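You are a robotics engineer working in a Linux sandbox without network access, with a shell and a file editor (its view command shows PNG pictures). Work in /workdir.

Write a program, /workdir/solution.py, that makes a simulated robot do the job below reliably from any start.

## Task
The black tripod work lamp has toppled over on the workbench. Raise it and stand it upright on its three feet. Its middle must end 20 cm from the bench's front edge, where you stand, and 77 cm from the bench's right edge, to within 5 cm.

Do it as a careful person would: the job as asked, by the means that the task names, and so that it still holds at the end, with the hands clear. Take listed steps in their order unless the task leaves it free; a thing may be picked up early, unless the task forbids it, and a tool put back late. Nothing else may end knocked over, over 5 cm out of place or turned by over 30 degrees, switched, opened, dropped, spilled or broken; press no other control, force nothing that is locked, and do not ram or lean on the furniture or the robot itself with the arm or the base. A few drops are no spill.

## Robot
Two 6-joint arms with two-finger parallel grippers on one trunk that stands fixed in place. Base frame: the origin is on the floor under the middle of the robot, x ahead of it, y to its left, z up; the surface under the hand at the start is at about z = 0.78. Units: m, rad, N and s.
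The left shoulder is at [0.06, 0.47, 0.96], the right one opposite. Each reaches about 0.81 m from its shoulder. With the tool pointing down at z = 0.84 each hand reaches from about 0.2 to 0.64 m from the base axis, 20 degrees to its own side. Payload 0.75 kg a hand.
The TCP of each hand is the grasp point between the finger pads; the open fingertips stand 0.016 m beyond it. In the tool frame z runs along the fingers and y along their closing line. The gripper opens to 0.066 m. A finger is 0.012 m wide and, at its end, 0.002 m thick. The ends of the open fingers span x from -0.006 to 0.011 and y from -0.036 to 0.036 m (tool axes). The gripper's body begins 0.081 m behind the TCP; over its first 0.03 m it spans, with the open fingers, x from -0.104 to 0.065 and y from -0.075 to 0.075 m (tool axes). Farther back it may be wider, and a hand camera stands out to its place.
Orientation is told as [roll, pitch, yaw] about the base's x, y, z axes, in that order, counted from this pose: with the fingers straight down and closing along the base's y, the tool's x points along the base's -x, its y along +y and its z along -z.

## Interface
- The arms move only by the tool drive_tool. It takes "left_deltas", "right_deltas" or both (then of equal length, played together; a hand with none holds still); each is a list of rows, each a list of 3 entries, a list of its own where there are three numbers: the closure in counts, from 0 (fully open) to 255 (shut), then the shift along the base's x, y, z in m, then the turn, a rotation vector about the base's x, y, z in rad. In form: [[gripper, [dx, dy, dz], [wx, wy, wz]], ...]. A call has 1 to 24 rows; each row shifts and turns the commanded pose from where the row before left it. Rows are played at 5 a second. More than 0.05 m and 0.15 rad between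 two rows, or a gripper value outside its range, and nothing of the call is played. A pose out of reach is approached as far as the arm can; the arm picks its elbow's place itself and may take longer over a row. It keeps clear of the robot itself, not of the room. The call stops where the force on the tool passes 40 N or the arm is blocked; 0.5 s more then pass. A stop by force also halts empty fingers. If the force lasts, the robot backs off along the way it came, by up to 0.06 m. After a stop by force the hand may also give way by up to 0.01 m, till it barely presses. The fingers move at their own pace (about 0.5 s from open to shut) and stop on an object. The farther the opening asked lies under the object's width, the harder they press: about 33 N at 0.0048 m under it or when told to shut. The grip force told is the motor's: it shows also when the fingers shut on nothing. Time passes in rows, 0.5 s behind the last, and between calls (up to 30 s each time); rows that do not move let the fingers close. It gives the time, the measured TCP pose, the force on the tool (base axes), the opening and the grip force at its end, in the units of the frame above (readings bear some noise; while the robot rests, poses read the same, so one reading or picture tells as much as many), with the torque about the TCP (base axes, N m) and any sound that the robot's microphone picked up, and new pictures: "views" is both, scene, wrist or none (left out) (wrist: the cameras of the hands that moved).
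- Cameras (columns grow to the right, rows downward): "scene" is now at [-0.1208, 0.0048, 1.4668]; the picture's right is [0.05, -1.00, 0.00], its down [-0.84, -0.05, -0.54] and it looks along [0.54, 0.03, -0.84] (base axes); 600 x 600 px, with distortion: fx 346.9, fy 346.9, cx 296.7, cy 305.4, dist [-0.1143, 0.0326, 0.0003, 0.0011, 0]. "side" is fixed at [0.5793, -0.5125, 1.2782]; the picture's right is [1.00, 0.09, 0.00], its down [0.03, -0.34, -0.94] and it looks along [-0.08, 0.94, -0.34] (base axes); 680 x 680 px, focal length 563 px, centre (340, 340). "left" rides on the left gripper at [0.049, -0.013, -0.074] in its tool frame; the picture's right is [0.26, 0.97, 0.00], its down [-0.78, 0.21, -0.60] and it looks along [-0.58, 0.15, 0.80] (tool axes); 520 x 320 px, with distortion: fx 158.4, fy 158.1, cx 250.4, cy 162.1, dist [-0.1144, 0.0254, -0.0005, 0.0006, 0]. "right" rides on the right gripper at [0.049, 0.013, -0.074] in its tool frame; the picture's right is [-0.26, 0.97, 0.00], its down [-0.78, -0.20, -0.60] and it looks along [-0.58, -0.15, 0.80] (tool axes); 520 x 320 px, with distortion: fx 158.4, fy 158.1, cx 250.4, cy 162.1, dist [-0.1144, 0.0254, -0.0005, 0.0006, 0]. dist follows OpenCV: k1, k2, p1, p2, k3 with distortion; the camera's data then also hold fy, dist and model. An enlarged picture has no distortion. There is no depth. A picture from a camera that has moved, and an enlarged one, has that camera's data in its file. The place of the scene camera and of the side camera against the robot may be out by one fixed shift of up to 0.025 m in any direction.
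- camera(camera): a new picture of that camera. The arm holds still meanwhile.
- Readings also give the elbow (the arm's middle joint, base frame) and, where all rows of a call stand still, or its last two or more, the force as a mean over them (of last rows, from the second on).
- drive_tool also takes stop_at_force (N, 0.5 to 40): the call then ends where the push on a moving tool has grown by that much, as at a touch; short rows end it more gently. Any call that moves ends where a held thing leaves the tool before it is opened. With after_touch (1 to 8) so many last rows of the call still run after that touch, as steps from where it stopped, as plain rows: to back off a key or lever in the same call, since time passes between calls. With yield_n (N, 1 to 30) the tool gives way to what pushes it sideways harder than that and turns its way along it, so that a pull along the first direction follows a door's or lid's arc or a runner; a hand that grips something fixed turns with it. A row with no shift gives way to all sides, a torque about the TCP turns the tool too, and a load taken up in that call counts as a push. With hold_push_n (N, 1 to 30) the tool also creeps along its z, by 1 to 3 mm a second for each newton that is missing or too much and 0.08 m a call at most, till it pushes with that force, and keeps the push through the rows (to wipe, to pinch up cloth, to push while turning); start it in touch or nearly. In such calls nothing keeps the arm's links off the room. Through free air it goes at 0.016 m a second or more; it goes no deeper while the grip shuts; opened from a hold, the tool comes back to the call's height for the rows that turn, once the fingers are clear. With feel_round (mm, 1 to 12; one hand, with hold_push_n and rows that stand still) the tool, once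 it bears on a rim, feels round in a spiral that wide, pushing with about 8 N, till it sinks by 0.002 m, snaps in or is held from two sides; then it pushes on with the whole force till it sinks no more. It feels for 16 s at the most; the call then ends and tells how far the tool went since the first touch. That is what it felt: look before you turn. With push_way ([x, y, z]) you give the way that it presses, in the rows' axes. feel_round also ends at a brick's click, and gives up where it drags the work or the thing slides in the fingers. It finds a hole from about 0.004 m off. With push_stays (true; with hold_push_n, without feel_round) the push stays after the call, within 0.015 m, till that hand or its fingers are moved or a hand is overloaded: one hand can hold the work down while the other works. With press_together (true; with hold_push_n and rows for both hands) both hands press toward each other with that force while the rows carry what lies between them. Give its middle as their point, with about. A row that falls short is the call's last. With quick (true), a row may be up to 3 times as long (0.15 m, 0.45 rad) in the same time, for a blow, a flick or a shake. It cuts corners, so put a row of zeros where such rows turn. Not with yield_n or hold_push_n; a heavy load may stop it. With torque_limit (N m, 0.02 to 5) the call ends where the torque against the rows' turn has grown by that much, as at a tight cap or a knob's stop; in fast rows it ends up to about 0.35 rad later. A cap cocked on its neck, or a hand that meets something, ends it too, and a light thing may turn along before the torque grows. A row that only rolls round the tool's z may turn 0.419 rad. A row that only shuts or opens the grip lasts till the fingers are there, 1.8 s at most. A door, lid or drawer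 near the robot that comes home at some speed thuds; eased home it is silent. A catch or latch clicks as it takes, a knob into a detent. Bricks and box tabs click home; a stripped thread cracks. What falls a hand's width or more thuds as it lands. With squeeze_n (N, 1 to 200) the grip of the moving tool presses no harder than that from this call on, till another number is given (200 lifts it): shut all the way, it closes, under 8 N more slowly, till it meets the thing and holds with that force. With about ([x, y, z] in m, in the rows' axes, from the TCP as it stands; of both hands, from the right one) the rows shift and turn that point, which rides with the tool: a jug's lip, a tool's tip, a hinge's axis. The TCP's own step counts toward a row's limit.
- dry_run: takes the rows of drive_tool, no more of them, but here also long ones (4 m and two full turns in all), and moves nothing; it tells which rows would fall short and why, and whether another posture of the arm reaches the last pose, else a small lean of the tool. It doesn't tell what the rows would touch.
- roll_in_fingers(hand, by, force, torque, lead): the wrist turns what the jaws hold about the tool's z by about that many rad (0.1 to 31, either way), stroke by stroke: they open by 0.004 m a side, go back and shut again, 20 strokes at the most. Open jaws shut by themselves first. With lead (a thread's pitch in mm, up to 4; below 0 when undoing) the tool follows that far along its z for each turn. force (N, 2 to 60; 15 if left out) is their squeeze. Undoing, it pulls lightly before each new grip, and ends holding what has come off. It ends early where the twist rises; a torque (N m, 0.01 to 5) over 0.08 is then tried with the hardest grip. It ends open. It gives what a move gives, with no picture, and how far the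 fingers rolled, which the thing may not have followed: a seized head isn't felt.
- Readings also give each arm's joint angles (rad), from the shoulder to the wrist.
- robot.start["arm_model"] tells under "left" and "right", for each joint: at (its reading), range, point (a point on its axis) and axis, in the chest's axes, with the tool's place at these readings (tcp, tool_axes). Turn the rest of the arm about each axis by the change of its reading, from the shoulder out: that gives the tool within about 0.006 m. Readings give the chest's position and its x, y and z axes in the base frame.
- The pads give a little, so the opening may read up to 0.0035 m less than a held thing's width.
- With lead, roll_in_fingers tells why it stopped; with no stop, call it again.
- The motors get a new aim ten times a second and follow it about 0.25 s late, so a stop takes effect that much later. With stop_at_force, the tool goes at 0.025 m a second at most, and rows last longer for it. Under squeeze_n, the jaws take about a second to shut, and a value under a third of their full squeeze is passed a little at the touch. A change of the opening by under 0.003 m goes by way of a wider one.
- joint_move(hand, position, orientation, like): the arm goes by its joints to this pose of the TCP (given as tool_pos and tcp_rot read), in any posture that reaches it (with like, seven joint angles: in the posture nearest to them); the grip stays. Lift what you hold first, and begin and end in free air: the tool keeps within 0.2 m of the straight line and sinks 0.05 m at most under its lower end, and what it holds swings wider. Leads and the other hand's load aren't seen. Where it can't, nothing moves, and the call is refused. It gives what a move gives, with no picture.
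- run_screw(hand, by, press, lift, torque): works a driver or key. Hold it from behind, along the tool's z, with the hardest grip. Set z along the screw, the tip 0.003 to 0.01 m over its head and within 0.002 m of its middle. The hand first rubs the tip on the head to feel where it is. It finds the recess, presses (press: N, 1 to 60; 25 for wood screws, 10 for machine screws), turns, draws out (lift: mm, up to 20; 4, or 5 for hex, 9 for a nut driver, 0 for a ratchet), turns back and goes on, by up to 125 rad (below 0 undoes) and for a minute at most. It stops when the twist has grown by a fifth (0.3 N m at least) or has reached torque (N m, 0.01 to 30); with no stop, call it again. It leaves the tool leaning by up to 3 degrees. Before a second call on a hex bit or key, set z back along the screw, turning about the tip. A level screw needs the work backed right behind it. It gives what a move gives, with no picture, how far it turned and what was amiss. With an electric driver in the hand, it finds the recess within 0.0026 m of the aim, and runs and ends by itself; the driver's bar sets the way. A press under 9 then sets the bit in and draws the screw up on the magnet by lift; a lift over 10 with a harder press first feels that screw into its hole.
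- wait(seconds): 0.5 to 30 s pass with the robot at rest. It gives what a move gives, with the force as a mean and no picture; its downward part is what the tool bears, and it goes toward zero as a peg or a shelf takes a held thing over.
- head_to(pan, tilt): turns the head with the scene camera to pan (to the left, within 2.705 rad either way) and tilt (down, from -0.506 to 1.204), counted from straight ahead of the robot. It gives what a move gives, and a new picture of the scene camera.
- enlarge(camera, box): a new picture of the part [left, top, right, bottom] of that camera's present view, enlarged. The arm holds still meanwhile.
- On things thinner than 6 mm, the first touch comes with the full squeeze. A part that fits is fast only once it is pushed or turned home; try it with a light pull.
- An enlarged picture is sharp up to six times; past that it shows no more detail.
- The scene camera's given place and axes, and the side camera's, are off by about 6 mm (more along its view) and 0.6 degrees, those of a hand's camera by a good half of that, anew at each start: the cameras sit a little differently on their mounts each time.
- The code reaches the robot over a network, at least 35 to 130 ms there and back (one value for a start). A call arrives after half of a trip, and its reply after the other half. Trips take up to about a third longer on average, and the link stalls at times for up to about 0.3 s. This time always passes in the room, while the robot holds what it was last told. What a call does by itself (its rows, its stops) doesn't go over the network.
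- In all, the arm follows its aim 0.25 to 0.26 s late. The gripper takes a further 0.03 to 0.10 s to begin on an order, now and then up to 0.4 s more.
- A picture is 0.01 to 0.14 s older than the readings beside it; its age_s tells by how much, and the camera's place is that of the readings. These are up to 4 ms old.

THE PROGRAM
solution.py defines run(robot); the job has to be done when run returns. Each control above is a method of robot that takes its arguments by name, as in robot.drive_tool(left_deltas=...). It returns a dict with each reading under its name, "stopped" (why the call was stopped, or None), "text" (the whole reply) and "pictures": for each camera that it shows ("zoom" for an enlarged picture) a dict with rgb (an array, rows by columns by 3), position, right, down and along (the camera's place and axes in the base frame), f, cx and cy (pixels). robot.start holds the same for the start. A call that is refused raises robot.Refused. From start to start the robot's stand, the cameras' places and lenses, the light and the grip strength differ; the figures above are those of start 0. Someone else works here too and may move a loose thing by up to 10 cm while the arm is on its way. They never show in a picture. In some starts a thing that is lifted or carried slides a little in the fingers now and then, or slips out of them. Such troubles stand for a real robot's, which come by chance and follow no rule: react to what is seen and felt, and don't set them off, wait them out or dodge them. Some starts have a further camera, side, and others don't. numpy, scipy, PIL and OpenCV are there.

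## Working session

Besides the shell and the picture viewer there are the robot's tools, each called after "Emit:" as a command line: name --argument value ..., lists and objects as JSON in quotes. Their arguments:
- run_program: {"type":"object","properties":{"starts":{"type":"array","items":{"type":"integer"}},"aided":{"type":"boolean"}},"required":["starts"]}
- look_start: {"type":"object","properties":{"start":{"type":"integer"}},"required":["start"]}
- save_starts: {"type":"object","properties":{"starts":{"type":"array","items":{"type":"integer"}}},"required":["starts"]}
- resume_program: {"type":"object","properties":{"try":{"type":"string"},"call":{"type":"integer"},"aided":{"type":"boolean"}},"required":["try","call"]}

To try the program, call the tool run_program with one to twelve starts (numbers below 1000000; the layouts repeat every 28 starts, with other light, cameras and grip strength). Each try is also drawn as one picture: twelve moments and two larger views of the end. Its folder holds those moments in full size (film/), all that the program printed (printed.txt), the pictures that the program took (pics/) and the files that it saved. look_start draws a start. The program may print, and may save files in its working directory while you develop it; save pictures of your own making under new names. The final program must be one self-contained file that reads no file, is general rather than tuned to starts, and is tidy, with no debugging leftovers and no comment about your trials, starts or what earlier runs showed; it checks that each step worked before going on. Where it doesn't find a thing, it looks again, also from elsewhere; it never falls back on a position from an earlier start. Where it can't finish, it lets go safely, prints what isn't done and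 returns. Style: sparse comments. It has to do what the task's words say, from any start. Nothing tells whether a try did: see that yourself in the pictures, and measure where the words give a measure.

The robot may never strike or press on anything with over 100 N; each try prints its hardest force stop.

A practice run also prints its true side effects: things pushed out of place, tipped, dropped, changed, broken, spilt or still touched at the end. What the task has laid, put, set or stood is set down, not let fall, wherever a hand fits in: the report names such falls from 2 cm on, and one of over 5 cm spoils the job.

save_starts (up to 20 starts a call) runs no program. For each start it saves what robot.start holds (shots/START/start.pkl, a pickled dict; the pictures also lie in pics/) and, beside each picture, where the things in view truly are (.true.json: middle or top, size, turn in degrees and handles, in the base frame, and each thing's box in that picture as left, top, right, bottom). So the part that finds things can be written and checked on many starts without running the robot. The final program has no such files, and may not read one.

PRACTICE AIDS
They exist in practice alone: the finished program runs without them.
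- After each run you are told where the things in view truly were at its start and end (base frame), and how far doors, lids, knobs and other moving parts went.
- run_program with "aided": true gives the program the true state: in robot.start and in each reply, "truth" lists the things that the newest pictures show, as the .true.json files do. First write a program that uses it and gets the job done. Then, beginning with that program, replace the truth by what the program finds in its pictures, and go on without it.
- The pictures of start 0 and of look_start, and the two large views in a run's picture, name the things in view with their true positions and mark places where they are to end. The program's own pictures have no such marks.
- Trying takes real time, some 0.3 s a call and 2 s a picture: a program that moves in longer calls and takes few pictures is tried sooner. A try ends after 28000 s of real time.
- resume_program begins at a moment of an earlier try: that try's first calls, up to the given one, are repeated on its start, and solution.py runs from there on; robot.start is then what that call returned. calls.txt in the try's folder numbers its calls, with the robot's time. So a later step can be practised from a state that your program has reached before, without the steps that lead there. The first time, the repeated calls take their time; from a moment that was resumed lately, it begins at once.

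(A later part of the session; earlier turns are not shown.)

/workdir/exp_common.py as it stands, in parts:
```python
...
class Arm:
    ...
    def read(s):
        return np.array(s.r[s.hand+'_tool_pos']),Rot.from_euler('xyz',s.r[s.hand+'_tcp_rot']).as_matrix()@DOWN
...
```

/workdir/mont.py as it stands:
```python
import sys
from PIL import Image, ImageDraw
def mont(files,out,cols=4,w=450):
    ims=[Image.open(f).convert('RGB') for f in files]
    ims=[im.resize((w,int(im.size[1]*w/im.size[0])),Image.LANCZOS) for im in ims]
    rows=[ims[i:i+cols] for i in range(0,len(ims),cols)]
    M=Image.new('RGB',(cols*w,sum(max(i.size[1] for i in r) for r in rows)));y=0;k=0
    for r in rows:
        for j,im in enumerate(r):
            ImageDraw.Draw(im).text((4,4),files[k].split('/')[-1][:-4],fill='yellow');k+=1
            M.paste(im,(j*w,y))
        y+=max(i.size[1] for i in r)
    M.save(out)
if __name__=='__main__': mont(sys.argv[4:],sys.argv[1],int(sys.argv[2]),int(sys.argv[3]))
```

View /workdir/v/a.png

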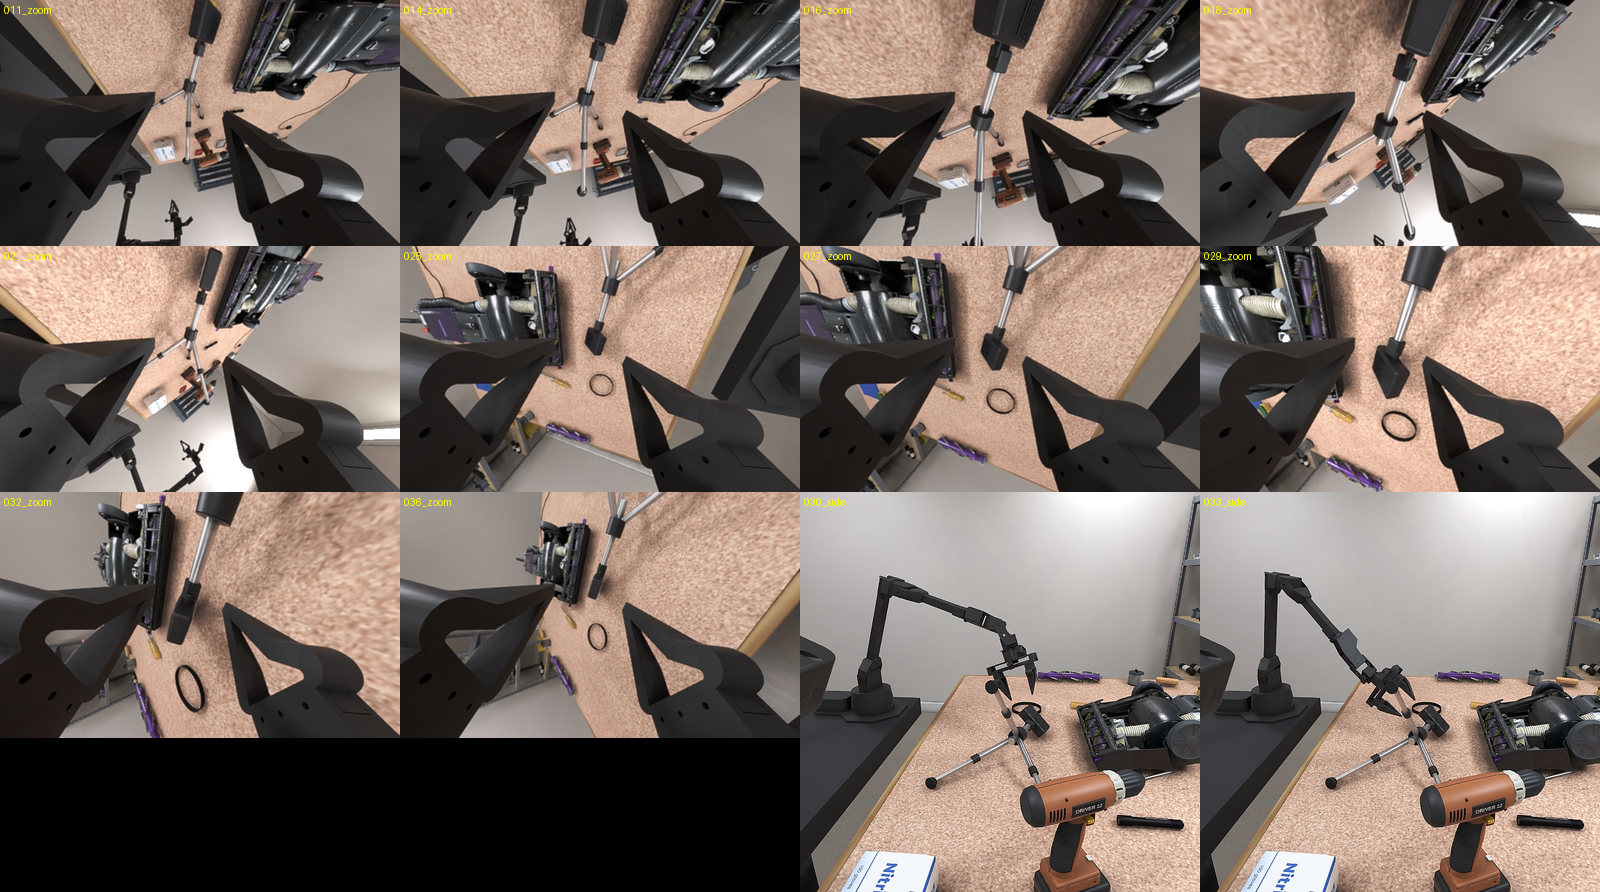

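```bash
cd /workdir; cat > shape.py <<'E'
import numpy as np, cv2, json, sys
from scipy.spatial.transform import Rotation as Rot
from scipy.optimize import least_squares
from scipy.ndimage import map_coordinates
from PIL import Image
def load(path):
    d=json.load(open(path+'.json')); c={k:(np.array(v) if isinstance(v,list) else v) for k,v in d.items()}
    c['rgb']=np.array(Image.open(path+'.png').convert('RGB')); return c
def project(c,X):
    d=(X-c['position'])@np.array([c['right'],c['down'],c['along']]).T
    z=np.maximum(d[...,2],0.01); x=d[...,0]/z;y=d[...,1]/z
    if 'dist' in c:
        k=c['dist'];r2=x*x+y*y;s=1+k[0]*r2+k[1]*r2*r2
        x,y=x*s+2*k[2]*x*y+k[3]*(r2+2*x*x),y*s+k[2]*(r2+2*y*y)+2*k[3]*x*y
    return np.stack([c['cx']+c['f']*x-0.5,c['cy']+c.get('fy',c['f'])*y-0.5],-1)
def cone(a,b,ra,rb,n=20):
    a=np.array(a,float);b=np.array(b,float);w=(b-a)/np.linalg.norm(b-a);u=np.cross(w,[0.01,1,0]);u/=np.linalg.norm(u);v=np.cross(w,u)
    t=np.arange(n)*2*np.pi/n;ring=np.outer(np.cos(t),u)+np.outer(np.sin(t),v)
    return np.r_[a+ra*ring,b+rb*ring]
def box(lo,hi,r):
    c=np.array([[i,j,k] for i in(-1,1) for j in(-1,1) for k in(-1,1)]);m=(np.array(lo)+hi)/2;h=(np.array(hi)-lo)/2-r
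    D=np.r_[np.eye(3),(1-np.eye(3))/2**.5,np.ones((1,3))/3**.5]
    return np.concatenate([m+s*h+r*s*D for s in c])
P0=dict(a0=48*np.pi/180,R=0.178,fr0=0.016,fr1=0.011,fh=0.015,cr0=0.094,cz0=0.108,cr1=0.081,cz1=0.123,crad=0.011,hz0=0.2,hz1=0.23,hr=0.022,
        kz0=0.285,kz1=0.32,kx=0.013,ky=0.013,Hx=0.05,Hy0=-0.016,Hy1=0.016,Hz0=0.315,Hz1=0.385)
def parts(p):
    out=[]
    for k in range(3):
        a=p['a0']+k*2*np.pi/3;e=np.array([np.cos(a),np.sin(a),0]);Z=np.array([0,0,1.])
        out.append((cone(e*p['R'],e*p['R']+Z*p['fh'],p['fr0'],p['fr1']),1))
        A=e*p['cr0']+Z*p['cz0'];B=e*p['cr1']+Z*p['cz1']
        out.append((cone(A,B,p['crad'],p['crad']),1))
        out.append((cone(e*p['R']+Z*0.012,A,0.0065,0.0065),0));out.append((cone(B,e*0.012+Z*p['hz0'],0.008,0.008),0))
    out.append((cone([0,0,p['hz0']],[0,0,p['hz1']],p['hr'],p['hr']),1))
    out.append((cone([0,0,p['hz0']-0.045],[0,0,p['kz0']],0.0095,0.0095),0))
    out.append((box([-p['kx'],-p['ky'],p['kz0']],[p['kx'],p['ky'],p['kz1']],0.003),1))
    out.append((box([-p['Hx'],p['Hy0'],p['Hz0']],[p['Hx'],p['Hy1'],p['Hz1']],0.005),1))
    return out
def T(v): return Rot.from_rotvec(v[:3]).as_matrix(),v[3:]
def outline(c,ps,R,t,gap=5):
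    H,W=c['rgb'].shape[:2];cover=np.zeros((H,W),np.uint8);S=[];off=0
    for V,dark in ps:
        X=V@R.T+t
        if ((X-c['position'])@c['along']).min()>0.02:
            uv=project(c,X);h=cv2.convexHull(uv.astype(np.float32),returnPoints=False)[:,0]
            m=np.zeros((H,W),np.uint8);cv2.fillConvexPoly(m,np.round(uv[h]*16).astype(np.int32),1,shift=4);cover+=m
            if dark:
                h2=np.roll(h,-1);d=uv[h2]-uv[h];L=np.linalg.norm(d,axis=1);cum=np.r_[0,np.cumsum(L)]
                s=np.arange(gap/2,cum[-1],gap);i=np.searchsorted(cum,s)-1;w=(s-cum[i])/L[i]
                n=np.c_[d[i,1],-d[i,0]]/L[i,None];q=uv[h[i]]+w[:,None]*d[i]
                S.append(np.c_[h[i]+off,h2[i]+off,w,n,q])
        off+=len(V)
    S=np.concatenate(S);o=np.round(S[:,5:7]+2.5*S[:,3:5]).astype(int)
    ok=(o[:,0]>3)&(o[:,1]>3)&(o[:,0]<W-4)&(o[:,1]<H-4);S=S[ok];o=o[ok]
    return S[cover[o[:,1],o[:,0]]==0]
def match(c,S,rng):
    g=c['g'];s=np.arange(-rng-2,rng+2.01,0.5);q=S[:,None,5:7]+s[None,:,None]*S[:,None,3:5]
    I=map_coordinates(g,[q[...,1],q[...,0]],order=1,mode='nearest');lo=I[:,:-8];hi=I[:,8:];gr=(I[:,5:-3]-I[:,3:-5]);ss=s[4:-4]
    good=(lo<0.45)&(hi>lo+0.2)&(hi>0.5)
    sc=np.where(good,gr*np.exp(-0.5*(ss/rng)**2),0);j=sc.argmax(1);ok=sc.max(1)>0.02
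    r=np.arange(len(S));mid=(lo[r,j]+hi[r,j])/2;d=ss[j]+np.clip((mid-I[r,j+4])/np.maximum(gr[r,j],1e-3),-1,1)
    return S[ok],S[ok,5:7]+d[ok,None]*S[ok,3:5]
def prep(c):
    g=c['rgb'].astype(np.float32).mean(2);c['g']=cv2.GaussianBlur(g,(0,0),0.6)/np.percentile(g,75);return c
def resid(c,V,R,t,S,Q):
    X=V[S[:,0].astype(int)]*(1-S[:,2:3])+V[S[:,1].astype(int)]*S[:,2:3]
    return ((project(c,X@R.T+t)-Q)*S[:,3:5]).sum(1)
def draw(c,ps,R,t,k=1):
    im=cv2.resize(c['rgb'],None,fx=k,fy=k,interpolation=cv2.INTER_CUBIC)
    for V,dark in ps:
        X=V@R.T+t
        if ((X-c['position'])@c['along']).min()<0.02: continue
        h=cv2.convexHull(((project(c,X)+.5)*k-.5).astype(np.float32));cv2.polylines(im,[np.round(h*16).astype(np.int32)],True,(0,255,0) if dark else (0,128,255),1,cv2.LINE_AA,4)
    return im
if __name__=='__main__':
    z=np.array([0.29,0.947,-0.139]);z/=np.linalg.norm(z);x=np.array([-0.68,0.31,0.66]);x-=z*(x@z);x/=np.linalg.norm(x)
    R=np.c_[x,np.cross(z,x),z];t=np.array([0.588,0.401,0.836])-0.305*z
    fs=['004_start0/pics/007_zoom','004_start0/pics/009_zoom','003_start0/pics/003_zoom','003_start0/pics/007_zoom']+['004_start0/pics/0%s_zoom'%n for n in(14,16,18,27,29)]
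    ims=[]
    for i,f in enumerate(fs):
        c=load('runs/'+f);Image.fromarray(draw(c,parts(P0),R,t)).save(f'v/o{i}.png')
E
python3 shape.py; python3 mont.py v/a.png 3 560 v/o[0-8].png
```

```text
(no output)
```

View /workdir/v/a.png

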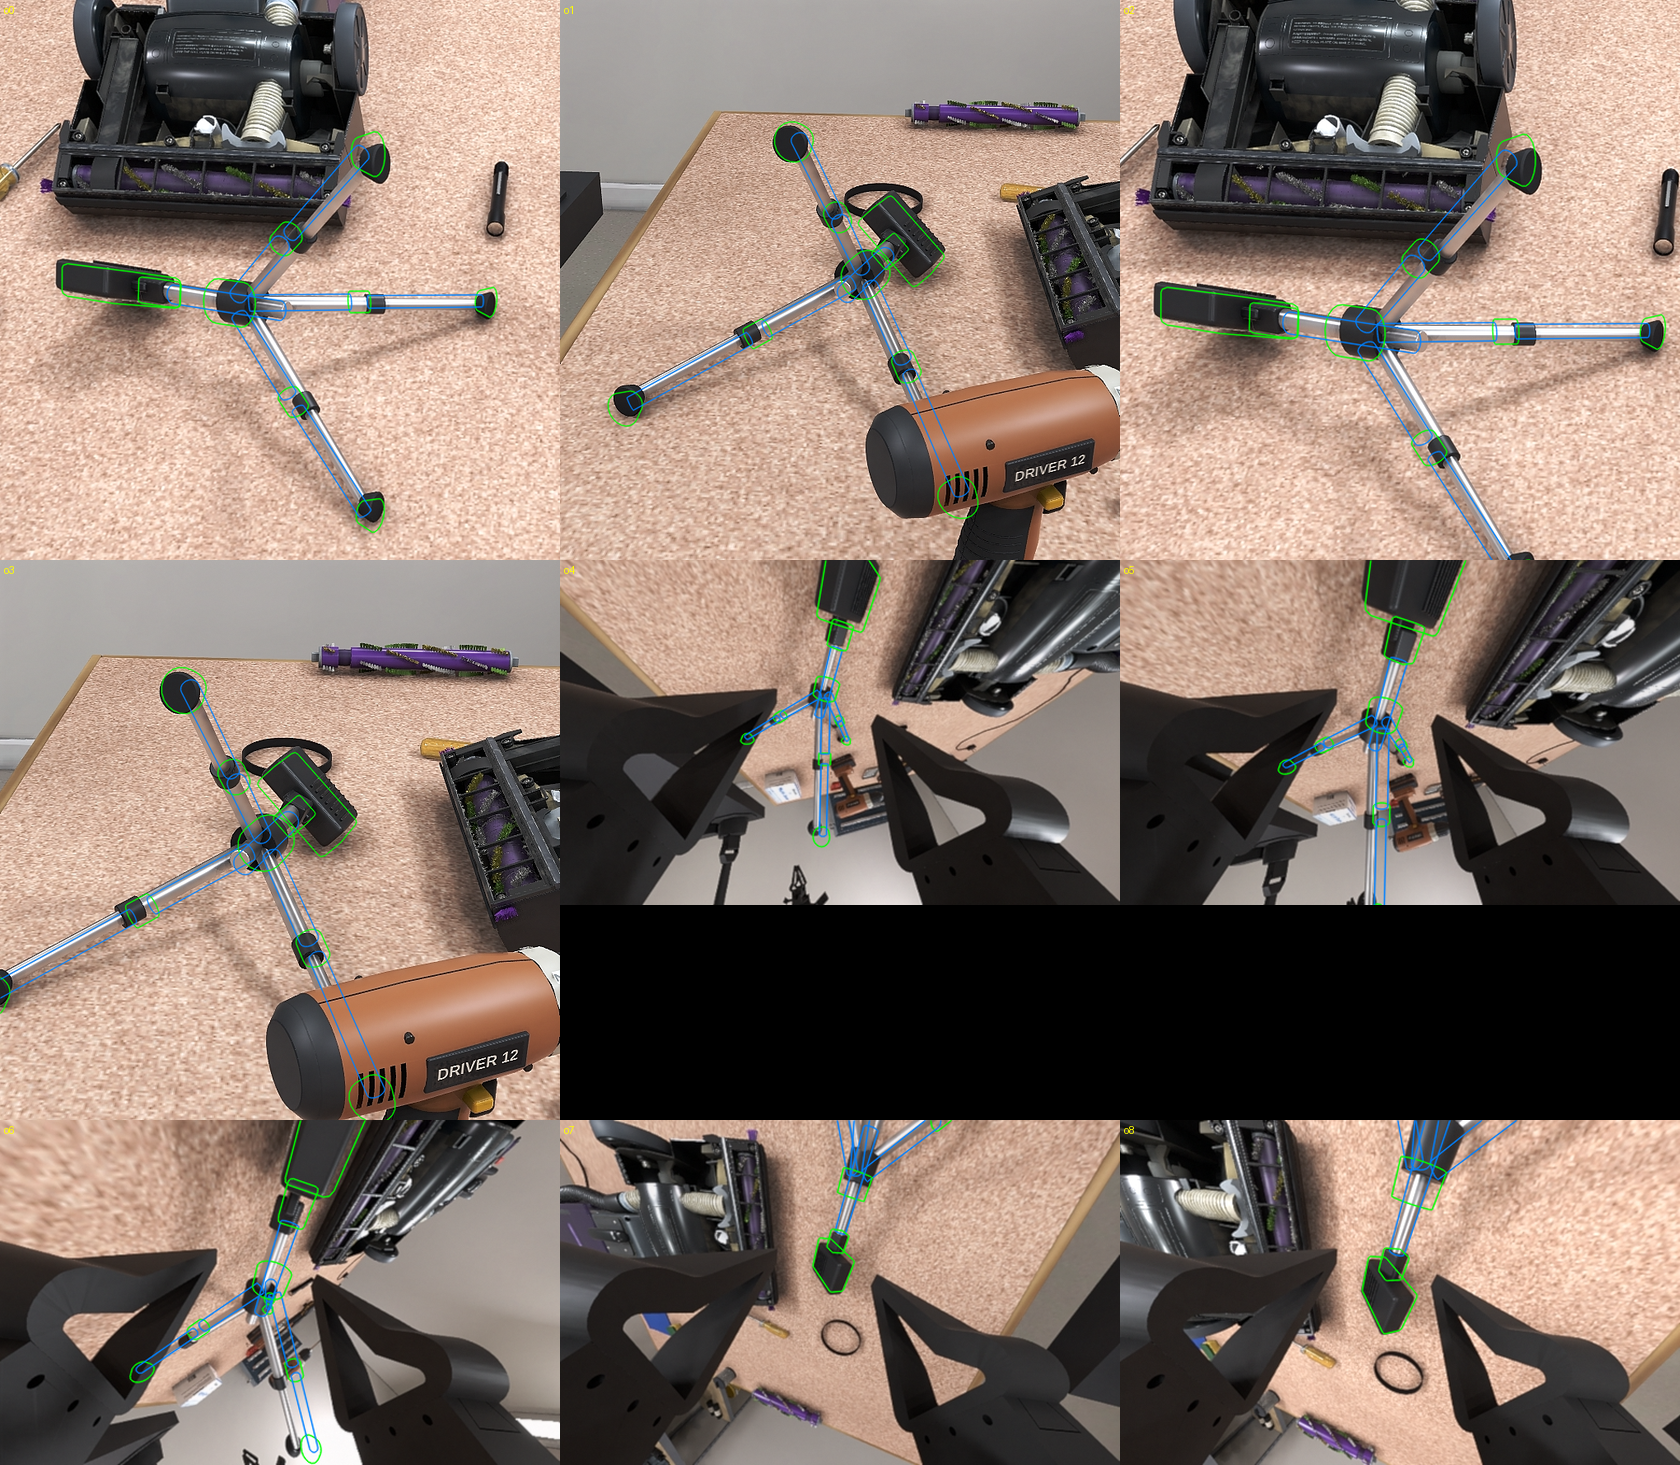

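```bash
cd /workdir; cat > ba.py <<'E'
from shape import *
import pickle
P=dict(P0);P.update(hz0=0.187,hz1=0.217,cr0=0.102,cz0=0.096,cr1=0.091,cz1=0.109,R=0.175,kz0=0.29)
z=np.array([0.29,0.947,-0.139]);z/=np.linalg.norm(z);x=np.array([-0.68,0.31,0.66]);x-=z*(x@z);x/=np.linalg.norm(x)
R0=np.c_[x,np.cross(z,x),z];t0=np.array([0.588,0.401,0.836])-0.305*z
fs=['004_start0/pics/007_zoom','004_start0/pics/009_zoom','003_start0/pics/003_zoom','003_start0/pics/007_zoom']+['003_start0/pics/00%s_zoom'%n for n in(4,5,8,9)]+['004_start0/pics/0%s_zoom'%n for n in(14,16,18,27,29)]
grp=[0,1,0,1,0,0,1,1,2,3,4,5,6]
C=[prep(load('runs/'+f)) for f in fs];G=max(grp)+1
keys=list(P);x0=np.r_[[P[k] for k in keys],np.zeros(6*G)];nk=len(keys)
piv=np.array([0,0,0.22])
def pose(x,g):
    v=x[nk+6*g:nk+6*g+6];R=R0@Rot.from_rotvec(v[:3]).as_matrix();return R,t0+R0@piv-R@piv+v[3:]
xx=x0.copy()
for it,mm in enumerate([12,12,10,10,8,8,6,6,4,4,3,3,2,2,1.5,1.5]):
    ps=parts(dict(zip(keys,xx)));M=[]
    for c,g in zip(C,grp):
        R,t=pose(xx,g);pxmm=c['f']/np.linalg.norm(t+R@piv-c['position'])/1000
        M.append(match(c,outline(c,ps,R,t,gap=max(3,2*pxmm)),max(2.5,int(mm*pxmm)))+(pxmm,))
    def f(x):
        V=np.concatenate([v for v,_ in parts(dict(zip(keys,x)))])
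        r=np.concatenate([resid(c,V,*pose(x,g),S,Q)/min(pm,2) for c,g,(S,Q,pm) in zip(C,grp,M)])
        s=max(mm/6,0.4);r=np.sign(r)*s*np.sqrt(np.log1p((r/s)**2))
        w=np.r_[np.full(nk,3000 if it<3 else 100),np.full(6*G,10)];w[0]=10;w[1]=1e5
        return np.r_[r,(x-x0)*w]
    xx=least_squares(f,xx,max_nfev=6,x_scale=0.01).x
    print(it,[len(m[0]) for m in M],np.sqrt(np.mean(f(xx)**2)).round(3))
P=dict(zip(keys,xx));print({k:round(float(v),4) for k,v in P.items()},np.degrees(P['a0']))
for g in range(G):
    R,t=pose(xx,g);print(g,R[:,2].round(3),R[:,0].round(3),t.round(4),[(t+R@[P['R']*np.cos(a),P['R']*np.sin(a),0]).round(3) for a in P['a0']+np.arange(3)*2*np.pi/3])
for i,(c,g) in enumerate(zip(C,grp)): Image.fromarray(draw(c,parts(P),*pose(xx,g))).save(f'v/o{i:02d}.png')
pickle.dump((P,[pose(xx,g) for g in range(G)]),open('ba.pkl','wb'))
E
time python3 ba.py;  python3 mont.py v/a.png 3 560 v/o0[0145679].png v/o10.png v/o12.png
```

```text
0 [240, 253, 257, 252, 139, 74, 142, 153, 80, 108, 67, 65, 84] 1.569
1 [231, 265, 244, 271, 148, 88, 166, 173, 91, 118, 86, 68, 84] 1.437
2 [238, 265, 249, 271, 147, 87, 164, 173, 88, 124, 89, 68, 88] 1.284
3 [238, 265, 245, 270, 148, 88, 163, 175, 88, 127, 74, 68, 89] 0.954
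4 [240, 264, 257, 270, 150, 89, 165, 176, 102, 123, 99, 73, 103] 0.764
5 [243, 263, 260, 271, 153, 85, 163, 179, 106, 126, 105, 76, 105] 0.759
6 [241, 255, 261, 255, 149, 83, 159, 177, 106, 126, 103, 77, 104] 0.577
7 [240, 254, 259, 258, 149, 83, 159, 177, 108, 126, 107, 75, 106] 0.574
8 [238, 249, 261, 255, 149, 83, 157, 175, 107, 122, 105, 75, 107] 0.452
9 [240, 247, 262, 252, 153, 89, 154, 172, 108, 124, 105, 74, 107] 0.442
10 [238, 238, 262, 244, 153, 89, 154, 171, 109, 124, 105, 74, 106] 0.373
11 [239, 239, 261, 244, 151, 89, 154, 172, 109, 125, 100, 74, 106] 0.369
12 [237, 238, 262, 243, 111, 85, 152, 171, 109, 123, 104, 74, 107] 0.301
13 [236, 236, 261, 241, 112, 86, 152, 170, 109, 123, 107, 74, 105] 0.305
14 [236, 238, 262, 242, 109, 85, 151, 170, 109, 122, 100, 73, 106] 0.299
15 [236, 236, 261, 242, 111, 85, 151, 170, 109, 123, 106, 74, 106] 0.304
{'a0': 0.8365, 'R': 0.175, 'fr0': 0.0152, 'fr1': 0.0106, 'fh': 0.014, 'cr0': 0.0987, 'cz0': 0.0959, 'cr1': 0.0854, 'cz1': 0.1105, 'crad': 0.0106, 'hz0': 0.1886, 'hz1': 0.2238, 'hr': 0.0223, 'kz0': 0.3018, 'kz1': 0.3319, 'kx': 0.0097, 'ky': 0.0141, 'Hx': 0.0508, 'Hy0': -0.016, 'Hy1': 0.0163, 'Hz0': 0.3378, 'Hz1': 0.4077} 47.92934109895452
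0 [ 0.3    0.945 -0.132] [-0.675  0.308  0.671] [0.5176 0.1144 0.8603] [array([0.526, 0.136, 1.034]), array([0.658, 0.058, 0.772]), array([0.369, 0.15 , 0.775])]
1 [ 0.293  0.946 -0.14 ] [-0.683  0.31   0.662] [0.4951 0.1298 0.8735] [array([0.502, 0.153, 1.047]), array([0.636, 0.073, 0.787]), array([0.347, 0.163, 0.787])]
2 [ 0.299  0.949 -0.103] [-0.68   0.288  0.675] [0.4891 0.0995 0.8601] [array([0.496, 0.116, 1.034]), array([0.63 , 0.045, 0.771]), array([0.341, 0.137, 0.775])]
3 [ 0.308  0.946 -0.098] [-0.68   0.291  0.673] [0.4855 0.0962 0.8633] [array([0.492, 0.112, 1.037]), array([0.626, 0.041, 0.775]), array([0.338, 0.135, 0.778])]
4 [ 0.341  0.93  -0.137] [-0.659  0.341  0.67 ] [0.4806 0.0876 0.8689] [array([0.49 , 0.11 , 1.042]), array([0.618, 0.024, 0.781]), array([0.334, 0.129, 0.784])]
5 [ 0.3    0.948 -0.106] [-0.668  0.288  0.686] [0.4939 0.0994 0.8613] [array([0.504, 0.116, 1.035]), array([0.633, 0.045, 0.77 ]), array([0.345, 0.137, 0.778])]
6 [ 0.309  0.945 -0.106] [-0.671  0.295  0.68 ] [0.4899 0.096  0.8653] [array([0.499, 0.113, 1.039]), array([0.629, 0.04 , 0.775]), array([0.342, 0.135, 0.781])]
real	0m34.571s
user	0m43.562s
sys	0m0.242s
```

View /workdir/v/a.png

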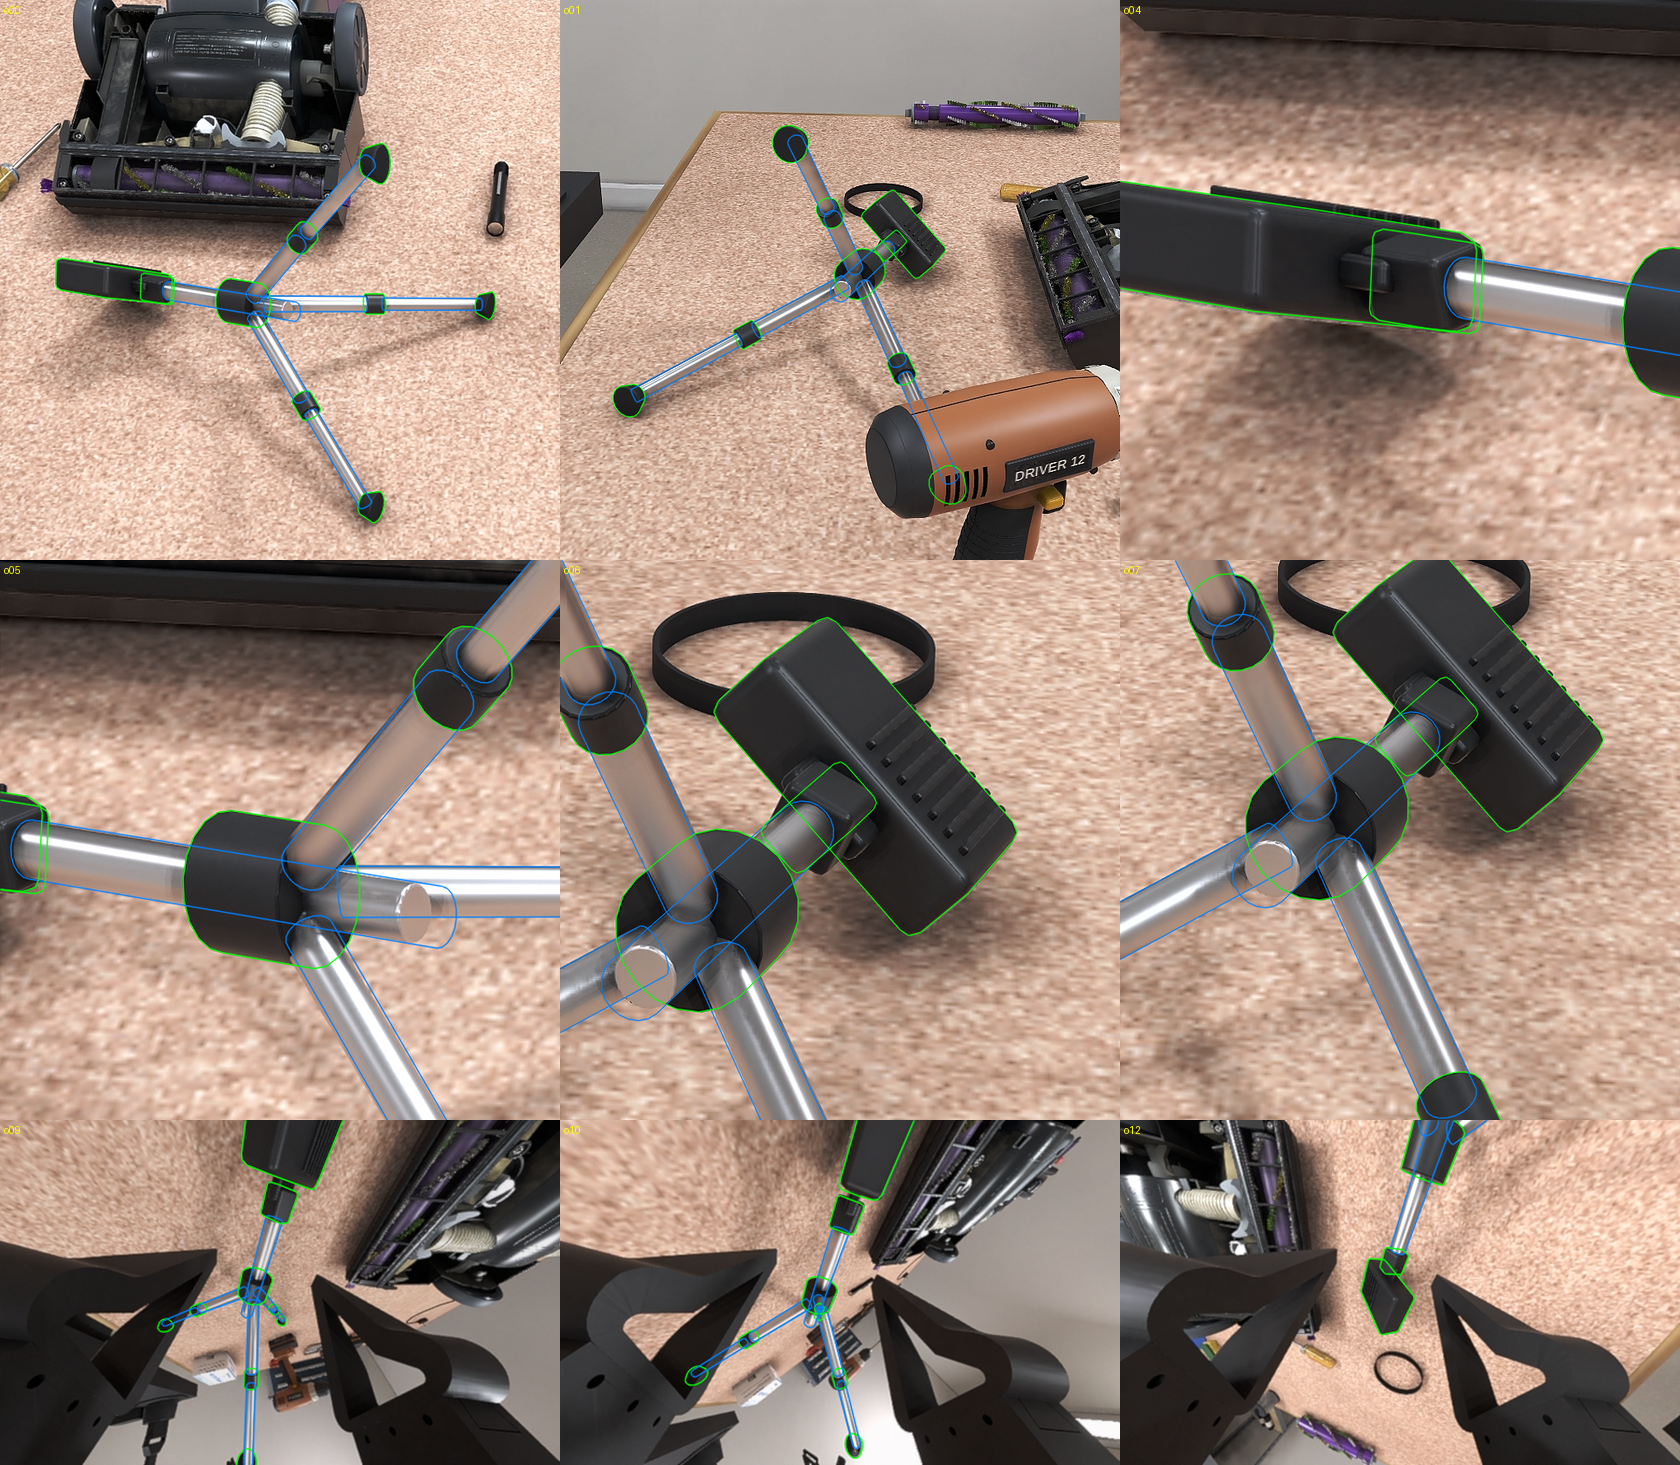

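```bash
cd /workdir; mkdir -p src; cat > src/a_geom.py <<'E'
"""Raise the toppled tripod work lamp and stand it at its place on the bench."""
import cv2
import numpy as np
from scipy.ndimage import map_coordinates
from scipy.spatial import ConvexHull
from scipy.spatial.transform import Rotation

FROM_FRONT, FROM_RIGHT = 0.20, 0.77
BENCH_Z = 0.78
UP = np.array([0.0, 0.0, 1.0])
DOWN = np.diag([-1.0, 1.0, -1.0])


class Trouble(Exception):
    """A step did not work."""


# ---------------------------------------------------------------- geometry

def unit(v):
    return np.asarray(v, float) / np.linalg.norm(v)


def turn(rotvec):
    return Rotation.from_rotvec(rotvec).as_matrix()


def rotvec(R):
    return Rotation.from_matrix(R).as_rotvec()


def pose(R=np.eye(3), p=(0, 0, 0)):
    T = np.eye(4)
    T[:3, :3], T[:3, 3] = R, p
    return T


def apply(T, X):
    return np.asarray(X) @ T[:3, :3].T + T[:3, 3]


def turned_about(T, w, point):
    R = turn(w)
    return pose(R, point - R @ point) @ T


def shifted(T, d):
    return pose(p=d) @ T


def difference(A, B, point=(0, 0, 0)):
    """Distance and angle between two poses of one body, measured at a point of it."""
    return (np.linalg.norm(apply(A, point) - apply(B, point)),
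            np.linalg.norm(rotvec(A[:3, :3] @ B[:3, :3].T)))


def lean(T):
    return np.arccos(np.clip(T[2, 2], -1, 1))


def levelling(v):
    """Shortest turn that makes v point up."""
    axis = np.cross(v, UP)
    return axis / max(np.linalg.norm(axis), 1e-9) * np.arccos(np.clip(v[2], -1, 1))


def radial(angle):
    return np.array([np.cos(angle), np.sin(angle), 0.0])


# ---------------------------------------------------------------- the lamp
# Lamp frame: origin between the soles, z up the column, x along the head's hinge.

def rod(a, b, ra, rb):
    w = unit(b - a)
    u = unit(np.cross(w, [0.0, 1.0, 0.0]))
    t = np.linspace(0, 2 * np.pi, 16, endpoint=False)
    ring = np.outer(np.cos(t), u) + np.outer(np.sin(t), np.cross(w, u))
    return np.r_[a + ra * ring, b + rb * ring]


def block(z, half, r):
    signs = np.array([[i, j, k] for i in (-1, 1) for j in (-1, 1) for k in (-1, 1)])
    corner = np.array(half) - r + r * np.r_[np.eye(3), np.ones((1, 3)) / np.sqrt(3)]
    return np.concatenate([z * UP + s * corner for s in signs])


LEGS = [radial(np.radians(a)) for a in (48, 168, 288)]
FEET = np.array([0.1715 * e for e in LEGS])
COLLARS = [(0.0967 * e + 0.094 * UP, 0.0837 * e + 0.1083 * UP) for e in LEGS]
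HUB = 0.202 * UP
BLACK = ([rod(f, f + 0.0137 * UP, 0.0149, 0.0104) for f in FEET]
         + [rod(a, b, 0.0104, 0.0104) for a, b in COLLARS]
         + [rod(0.1848 * UP, 0.2193 * UP, 0.0219, 0.0219),
            block(0.3105, (0.0105, 0.0138, 0.0147), 0.003),
            block(0.3653, (0.0498, 0.0158, 0.0343), 0.005)])
RODS = ([(f + 0.012 * UP, a, 0.0062) for f, (a, _) in zip(FEET, COLLARS)]
        + [(b, 0.012 * e + 0.186 * UP, 0.0078) for e, (_, b) in zip(LEGS, COLLARS)]
        + [(0.2193 * UP, 0.296 * UP, 0.0088), (0.15 * UP, 0.1848 * UP, 0.0088)])
SILVER = [rod(a, b, r, r) for a, b, r in RODS]
HULL = np.concatenate(BLACK)[ConvexHull(np.concatenate(BLACK)).vertices]


def lowest(T):
    return apply(T, HULL)[:, 2].min()


def resting_poses():
    """Upright, and lying on each pair of feet with the head on the bench; the hub over the origin."""
    turns = [np.eye(3)]
    for e in LEGS:
        for angle in np.radians(np.arange(90, 120, 0.25)):
            R = turn(levelling(np.cos(angle) * UP + np.sin(angle) * e))
            if (BLACK[-1] @ R[2]).min() <= (np.concatenate(BLACK[:3]) @ R[2]).min():
                break
        turns.append(R)
    return [pose(R, [*-(R @ HUB)[:2], -lowest(pose(R))]) for R in turns]


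E
cat > src/b_vision.py <<'E'
# ---------------------------------------------------------------- seeing the lamp

class Picture:
    def __init__(self, data):
        self.rgb = np.asarray(data["rgb"])
        self.height, self.width = self.rgb.shape[:2]
        self.position = np.array(data["position"], float)
        self.axes = np.array([data["right"], data["down"], data["along"]], float)
        self.f = np.array([data["f"], data.get("fy", data["f"])], float)
        self.centre = np.array([data["cx"], data["cy"]]) - 0.5
        self.dist = np.array(data.get("dist", np.zeros(5)), float)
        grey = cv2.GaussianBlur(self.rgb.mean(2).astype(np.float32), (0, 0), 0.6)
        self.grey = grey / max(np.percentile(grey, 85), 1.0)

    def depth(self, X):
        return (X - self.position) @ self.axes[2]

    def project(self, X):
        d = (X - self.position) @ self.axes.T
        q = d[..., :2] / np.maximum(d[..., 2:], 0.01)
        r2 = np.minimum((q * q).sum(-1, keepdims=True), 6.0)
        k1, k2, p1, p2 = self.dist[:4]
        q = q * (1 + k1 * r2 + k2 * r2 ** 2 + 2 * (q @ [p2, p1])[..., None]) + r2 * [p2, p1]
        return self.centre + self.f * q

    def inside(self, uv, margin=0):
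        return ((uv >= margin) & (uv <= [self.width - 1 - margin, self.height - 1 - margin])).all(-1)

    def sample(self, uv, image=None):
        image = self.grey if image is None else image
        return map_coordinates(image, [uv[..., 1], uv[..., 0]], order=1, mode="nearest")

    def scale(self, X):
        """Pixels per metre at X."""
        return self.f[0] / np.maximum(self.depth(X), 0.03)


def outline(pic, T):
    """Points on the black parts' free outline: lamp point, pixel, outward normal, part."""
    cover = np.zeros((pic.height, pic.width), np.uint8)
    found = [(np.zeros((0, 3)), np.zeros((0, 2)), np.zeros((0, 2)), np.zeros(0, int))]
    for part, V in enumerate(BLACK + SILVER):
        X = apply(T, V)
        if pic.depth(X).min() < 0.02:
            continue
        uv = pic.project(X)
        a = cv2.convexHull(uv.astype(np.float32), returnPoints=False)[:, 0]
        cv2.fillConvexPoly(cover, np.round(uv[a] * 16).astype(np.int32), 1, shift=4)
        if part < len(BLACK):
            b = np.roll(a, -1)
            side = uv[b] - uv[a]
            length = np.linalg.norm(side, axis=1) + 1e-9
            ends = np.cumsum(length)
            count = 60 if part == len(BLACK) - 1 else 36
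            s = (np.arange(count) + 0.5) * ends[-1] / count
            i = np.searchsorted(ends, s)
            w = (1 - (ends[i] - s) / length[i])[:, None]
            point = V[a[i]] * (1 - w) + V[b[i]] * w
            normal = side[i, ::-1] * [1, -1] / length[i, None]
            found.append((point, pic.project(apply(T, point)), normal, np.full(count, part)))
    point, uv, normal, part = (np.concatenate(x) for x in zip(*found))
    free = pic.inside(uv, 4)
    beside = np.round(uv[free] + 2.5 * normal[free]).astype(int)
    free[free] = cover[beside[:, 1], beside[:, 0]] == 0
    return point[free], uv[free], normal[free], part[free]


def edge_offsets(pic, uv, normal, reach):
    """Pixels along each normal to the nearest step from black to bright; nan where there is none."""
    top = np.ceil(min(reach.max(), 40))
    s = np.arange(-top - 2, top + 2.1, 0.5)
    grey = pic.sample(uv[:, None] + s[:, None] * normal[:, None])
    inner, outer, slope, s = grey[:, :-8], grey[:, 8:], grey[:, 5:-3] - grey[:, 3:-5], s[4:-4]
    step = (inner < 0.42) & (outer > 0.4) & (outer > 1.6 * inner) & (np.abs(s) <= reach[:, None])
    merit = step * slope * np.exp(-(s / reach[:, None]) ** 2)
    row, j = np.arange(len(uv)), merit.argmax(1)
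    middle = (inner[row, j] + outer[row, j]) / 2
    fine = np.clip((middle - grey[row, j + 4]) / np.maximum(slope[row, j], 1e-3), -1, 1)
    return np.where(merit[row, j] > 0.02, s[j] + fine, np.nan)


def refine(pic, T, reaches=(0.012, 0.009, 0.006, 0.004, 0.003, 0.002, 0.002)):
    """Fit the lamp's pose to the picture's edges, searching less far in each round."""
    start = T
    for reach in reaches:
        point, uv, normal, _ = outline(pic, T)
        if len(uv) < 12:
            break
        scale = pic.scale(apply(T, point))
        offset = edge_offsets(pic, uv, normal, np.maximum(reach * scale, 1.5))
        ok = np.isfinite(offset)
        if ok.sum() < 12:
            break
        point, normal, edge = point[ok], normal[ok], uv[ok] + offset[ok, None] * normal[ok]
        spread = np.maximum(0.3 * reach * scale[ok], 0.5)
        for _ in range(3):
            X, hub = apply(T, point), apply(T, HUB)
            uv = pic.project(X)
            miss = ((edge - uv) * normal).sum(1) / spread
            slope = np.stack([((pic.project(X + 1e-4 * e) - uv) * normal).sum(1) for e in np.eye(3)], 1) / 1e-4
            J = np.c_[np.cross(X - hub, slope), slope] / spread[:, None]
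            weight = 1 / (1 + miss ** 2)
            prior = np.diag([0.04 ** -2] * 3 + [0.01 ** -2] * 3)
            drift = np.r_[rotvec(T[:3, :3] @ start[:3, :3].T), hub - apply(start, HUB)]
            step = np.linalg.solve(J.T * weight @ J + prior, J.T @ (weight * miss) - prior @ drift)
            T = shifted(turned_about(T, step[:3], hub), step[3:])
    return T


def agreement(pic, T):
    """Per black part: the share of its outline that the picture confirms, less what it refutes."""
    point, uv, normal, part = outline(pic, T)
    if len(uv) == 0:
        return np.zeros(len(BLACK))
    scale = pic.scale(apply(T, point))
    slack = np.maximum(0.0012 * scale, 0.9)
    confirmed = np.abs(edge_offsets(pic, uv, normal, 2 * slack)) < slack
    refuted = pic.sample(uv - np.maximum(0.004 * scale, 1.5)[:, None] * normal) > 0.55
    votes = np.bincount(part, confirmed * 1.0 - refuted, len(BLACK))
    return votes / np.maximum(np.bincount(part, minlength=len(BLACK)), 14)


def blob_maps(pic):
    """For a radius in pixels: how much each pixel looks like a black part with a bright surround."""
    dark = np.clip((0.55 - pic.grey) / 0.2, 0, 1)
    maps = {}

    def blobs(radius):
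        r = max(int(round(radius)), 2)
        if r not in maps:
            core = cv2.GaussianBlur(dark, (0, 0), 0.4 * r)
            maps[r] = core * (1.15 - cv2.blur(dark, (5 * r, 5 * r))) - 0.5 * (1 - core)
        return maps[r]
    return blobs


def resting_guesses(pic, bench_z, count):
    """The likeliest places of a lamp at rest, by a search over the bench."""
    cell, pad = 0.005, 50
    xs, ys = np.arange(0.1, 1.0, cell), np.arange(-0.55, 0.9, cell)
    grid = np.stack(np.meshgrid(xs, ys, indexing="ij"), -1)
    blobs = blob_maps(pic)
    centres = np.array([V.mean(0) for V in BLACK])
    radii = [0.012] * 3 + [0.01] * 3 + [0.02, 0.013, 0.025]
    guesses = []
    for rest in resting_poses():
        spots, layers = apply(rest, centres), []
        for spot, radius in zip(spots, radii):
            X = np.dstack([grid, np.full(grid.shape[:2], bench_z + spot[2])])
            uv = pic.project(X)
            layer = pic.sample(uv, blobs(radius * pic.scale(X.mean((0, 1))))) * pic.inside(uv)
            layers.append(np.pad(cv2.dilate(layer.astype(np.float32), np.ones((3, 3))), pad))
        for yaw in np.radians(np.arange(0, 360, 3)):
            R = turn(yaw * UP)
            steps = pad + np.round(spots @ R[:2].T / cell).astype(int)
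            total = sum(layer[i:i + len(xs), j:j + len(ys)] for layer, (i, j) in zip(layers, steps))
            i, j = np.unravel_index(total.argmax(), total.shape)
            guesses.append((total[i, j], pose(R, [xs[i], ys[j], bench_z]) @ rest))
    best = []
    for _, T in sorted(guesses, key=lambda g: -g[0]):
        if all(d > 0.02 or a > 0.12 for d, a in (difference(T, B, HUB) for B in best)):
            best.append(T)
            if len(best) == count:
                break
    return best


def best_fit(pic, guesses, **options):
    """The best of the refined guesses, and how many parts' worth of outline agree with it."""
    fits = [refine(pic, T, **options) for T in guesses]
    scores = [agreement(pic, T).sum() for T in fits]
    return fits[int(np.argmax(scores))], max(scores)


E
cat > dev.py <<'E'
import glob,json,pickle,time,os
from PIL import Image
exec(''.join(open(f).read() for f in sorted(glob.glob('/workdir/src/*.py'))))
np.set_printoptions(precision=3,suppress=True,linewidth=200)
def load(path):
    path=path.replace('.png','').replace('.json','')
    d=json.load(open(path+'.json')); d['rgb']=np.array(Image.open(path+'.png').convert('RGB')); return Picture(d)
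def draw(pic,T,k=1,im=None):
    if im is None: im=cv2.resize(pic.rgb,None,fx=k,fy=k,interpolation=cv2.INTER_CUBIC)
    for i,V in enumerate(BLACK+SILVER):
        X=apply(T,V)
        if pic.depth(X).min()<0.02: continue
        h=cv2.convexHull(((pic.project(X)+.5)*k-.5).astype(np.float32));cv2.polylines(im,[np.round(h*16).astype(np.int32)],True,(0,255,0) if i<9 else (0,128,255),1,cv2.LINE_AA,4)
    return im
BOXC=0.035*radial(np.radians(140.5))+0.1625*UP
def true_pose(centre):
    z=unit([0.296,0.945,-0.139]);x=np.array([-0.68,0.31,0.663]);x=unit(x-z*(x@z));R=np.c_[x,np.cross(z,x),z]
    return pose(R,np.array(centre)-R@BOXC)
E
cat > t1.py <<'E'
from dev import *
for T in resting_poses(): print(np.degrees(lean(T)),T[:3,3])
for s in range(40):
    pic=load(f'shots/{s}/pics/000_scene'); c=json.load(open(f'shots/{s}/pics/000_scene.true.json'))['things'][0]['centre']
    t=time.process_time();G=resting_guesses(pic,0.78,8);t1=time.process_time()
    F=[refine(pic,g) for g in G];S=[agreement(pic,T).sum() for T in F];T=F[np.argmax(S)];Tt=true_pose(c)
    print(s,np.round(S,1),(apply(T,HUB)-apply(Tt,HUB))*1000,np.degrees(rotvec(T[:3,:3]@Tt[:3,:3].T)).round(1),round(t1-t,2),round(time.process_time()-t1,2))
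E
python3 t1.py
```

```text
0.0 [-0. -0. -0.]
98.5 [0.134 0.148 0.1  ]
97.25 [-0.196  0.042  0.1  ]
100.50000000000001 [ 0.061 -0.189  0.1  ]Traceback (most recent call last):
  File "/workdir/t1.py", line 5, in <module>
    t=time.process_time();G=resting_guesses(pic,0.78,8);t1=time.process_time()
                            ~~~~~~~~~~~~~~~^^^^^^^^^^^^
  File "<string>", line 275, in resting_guesses
ValueError: operands could not be broadcast together with shapes (180,291) (180,290) 
```

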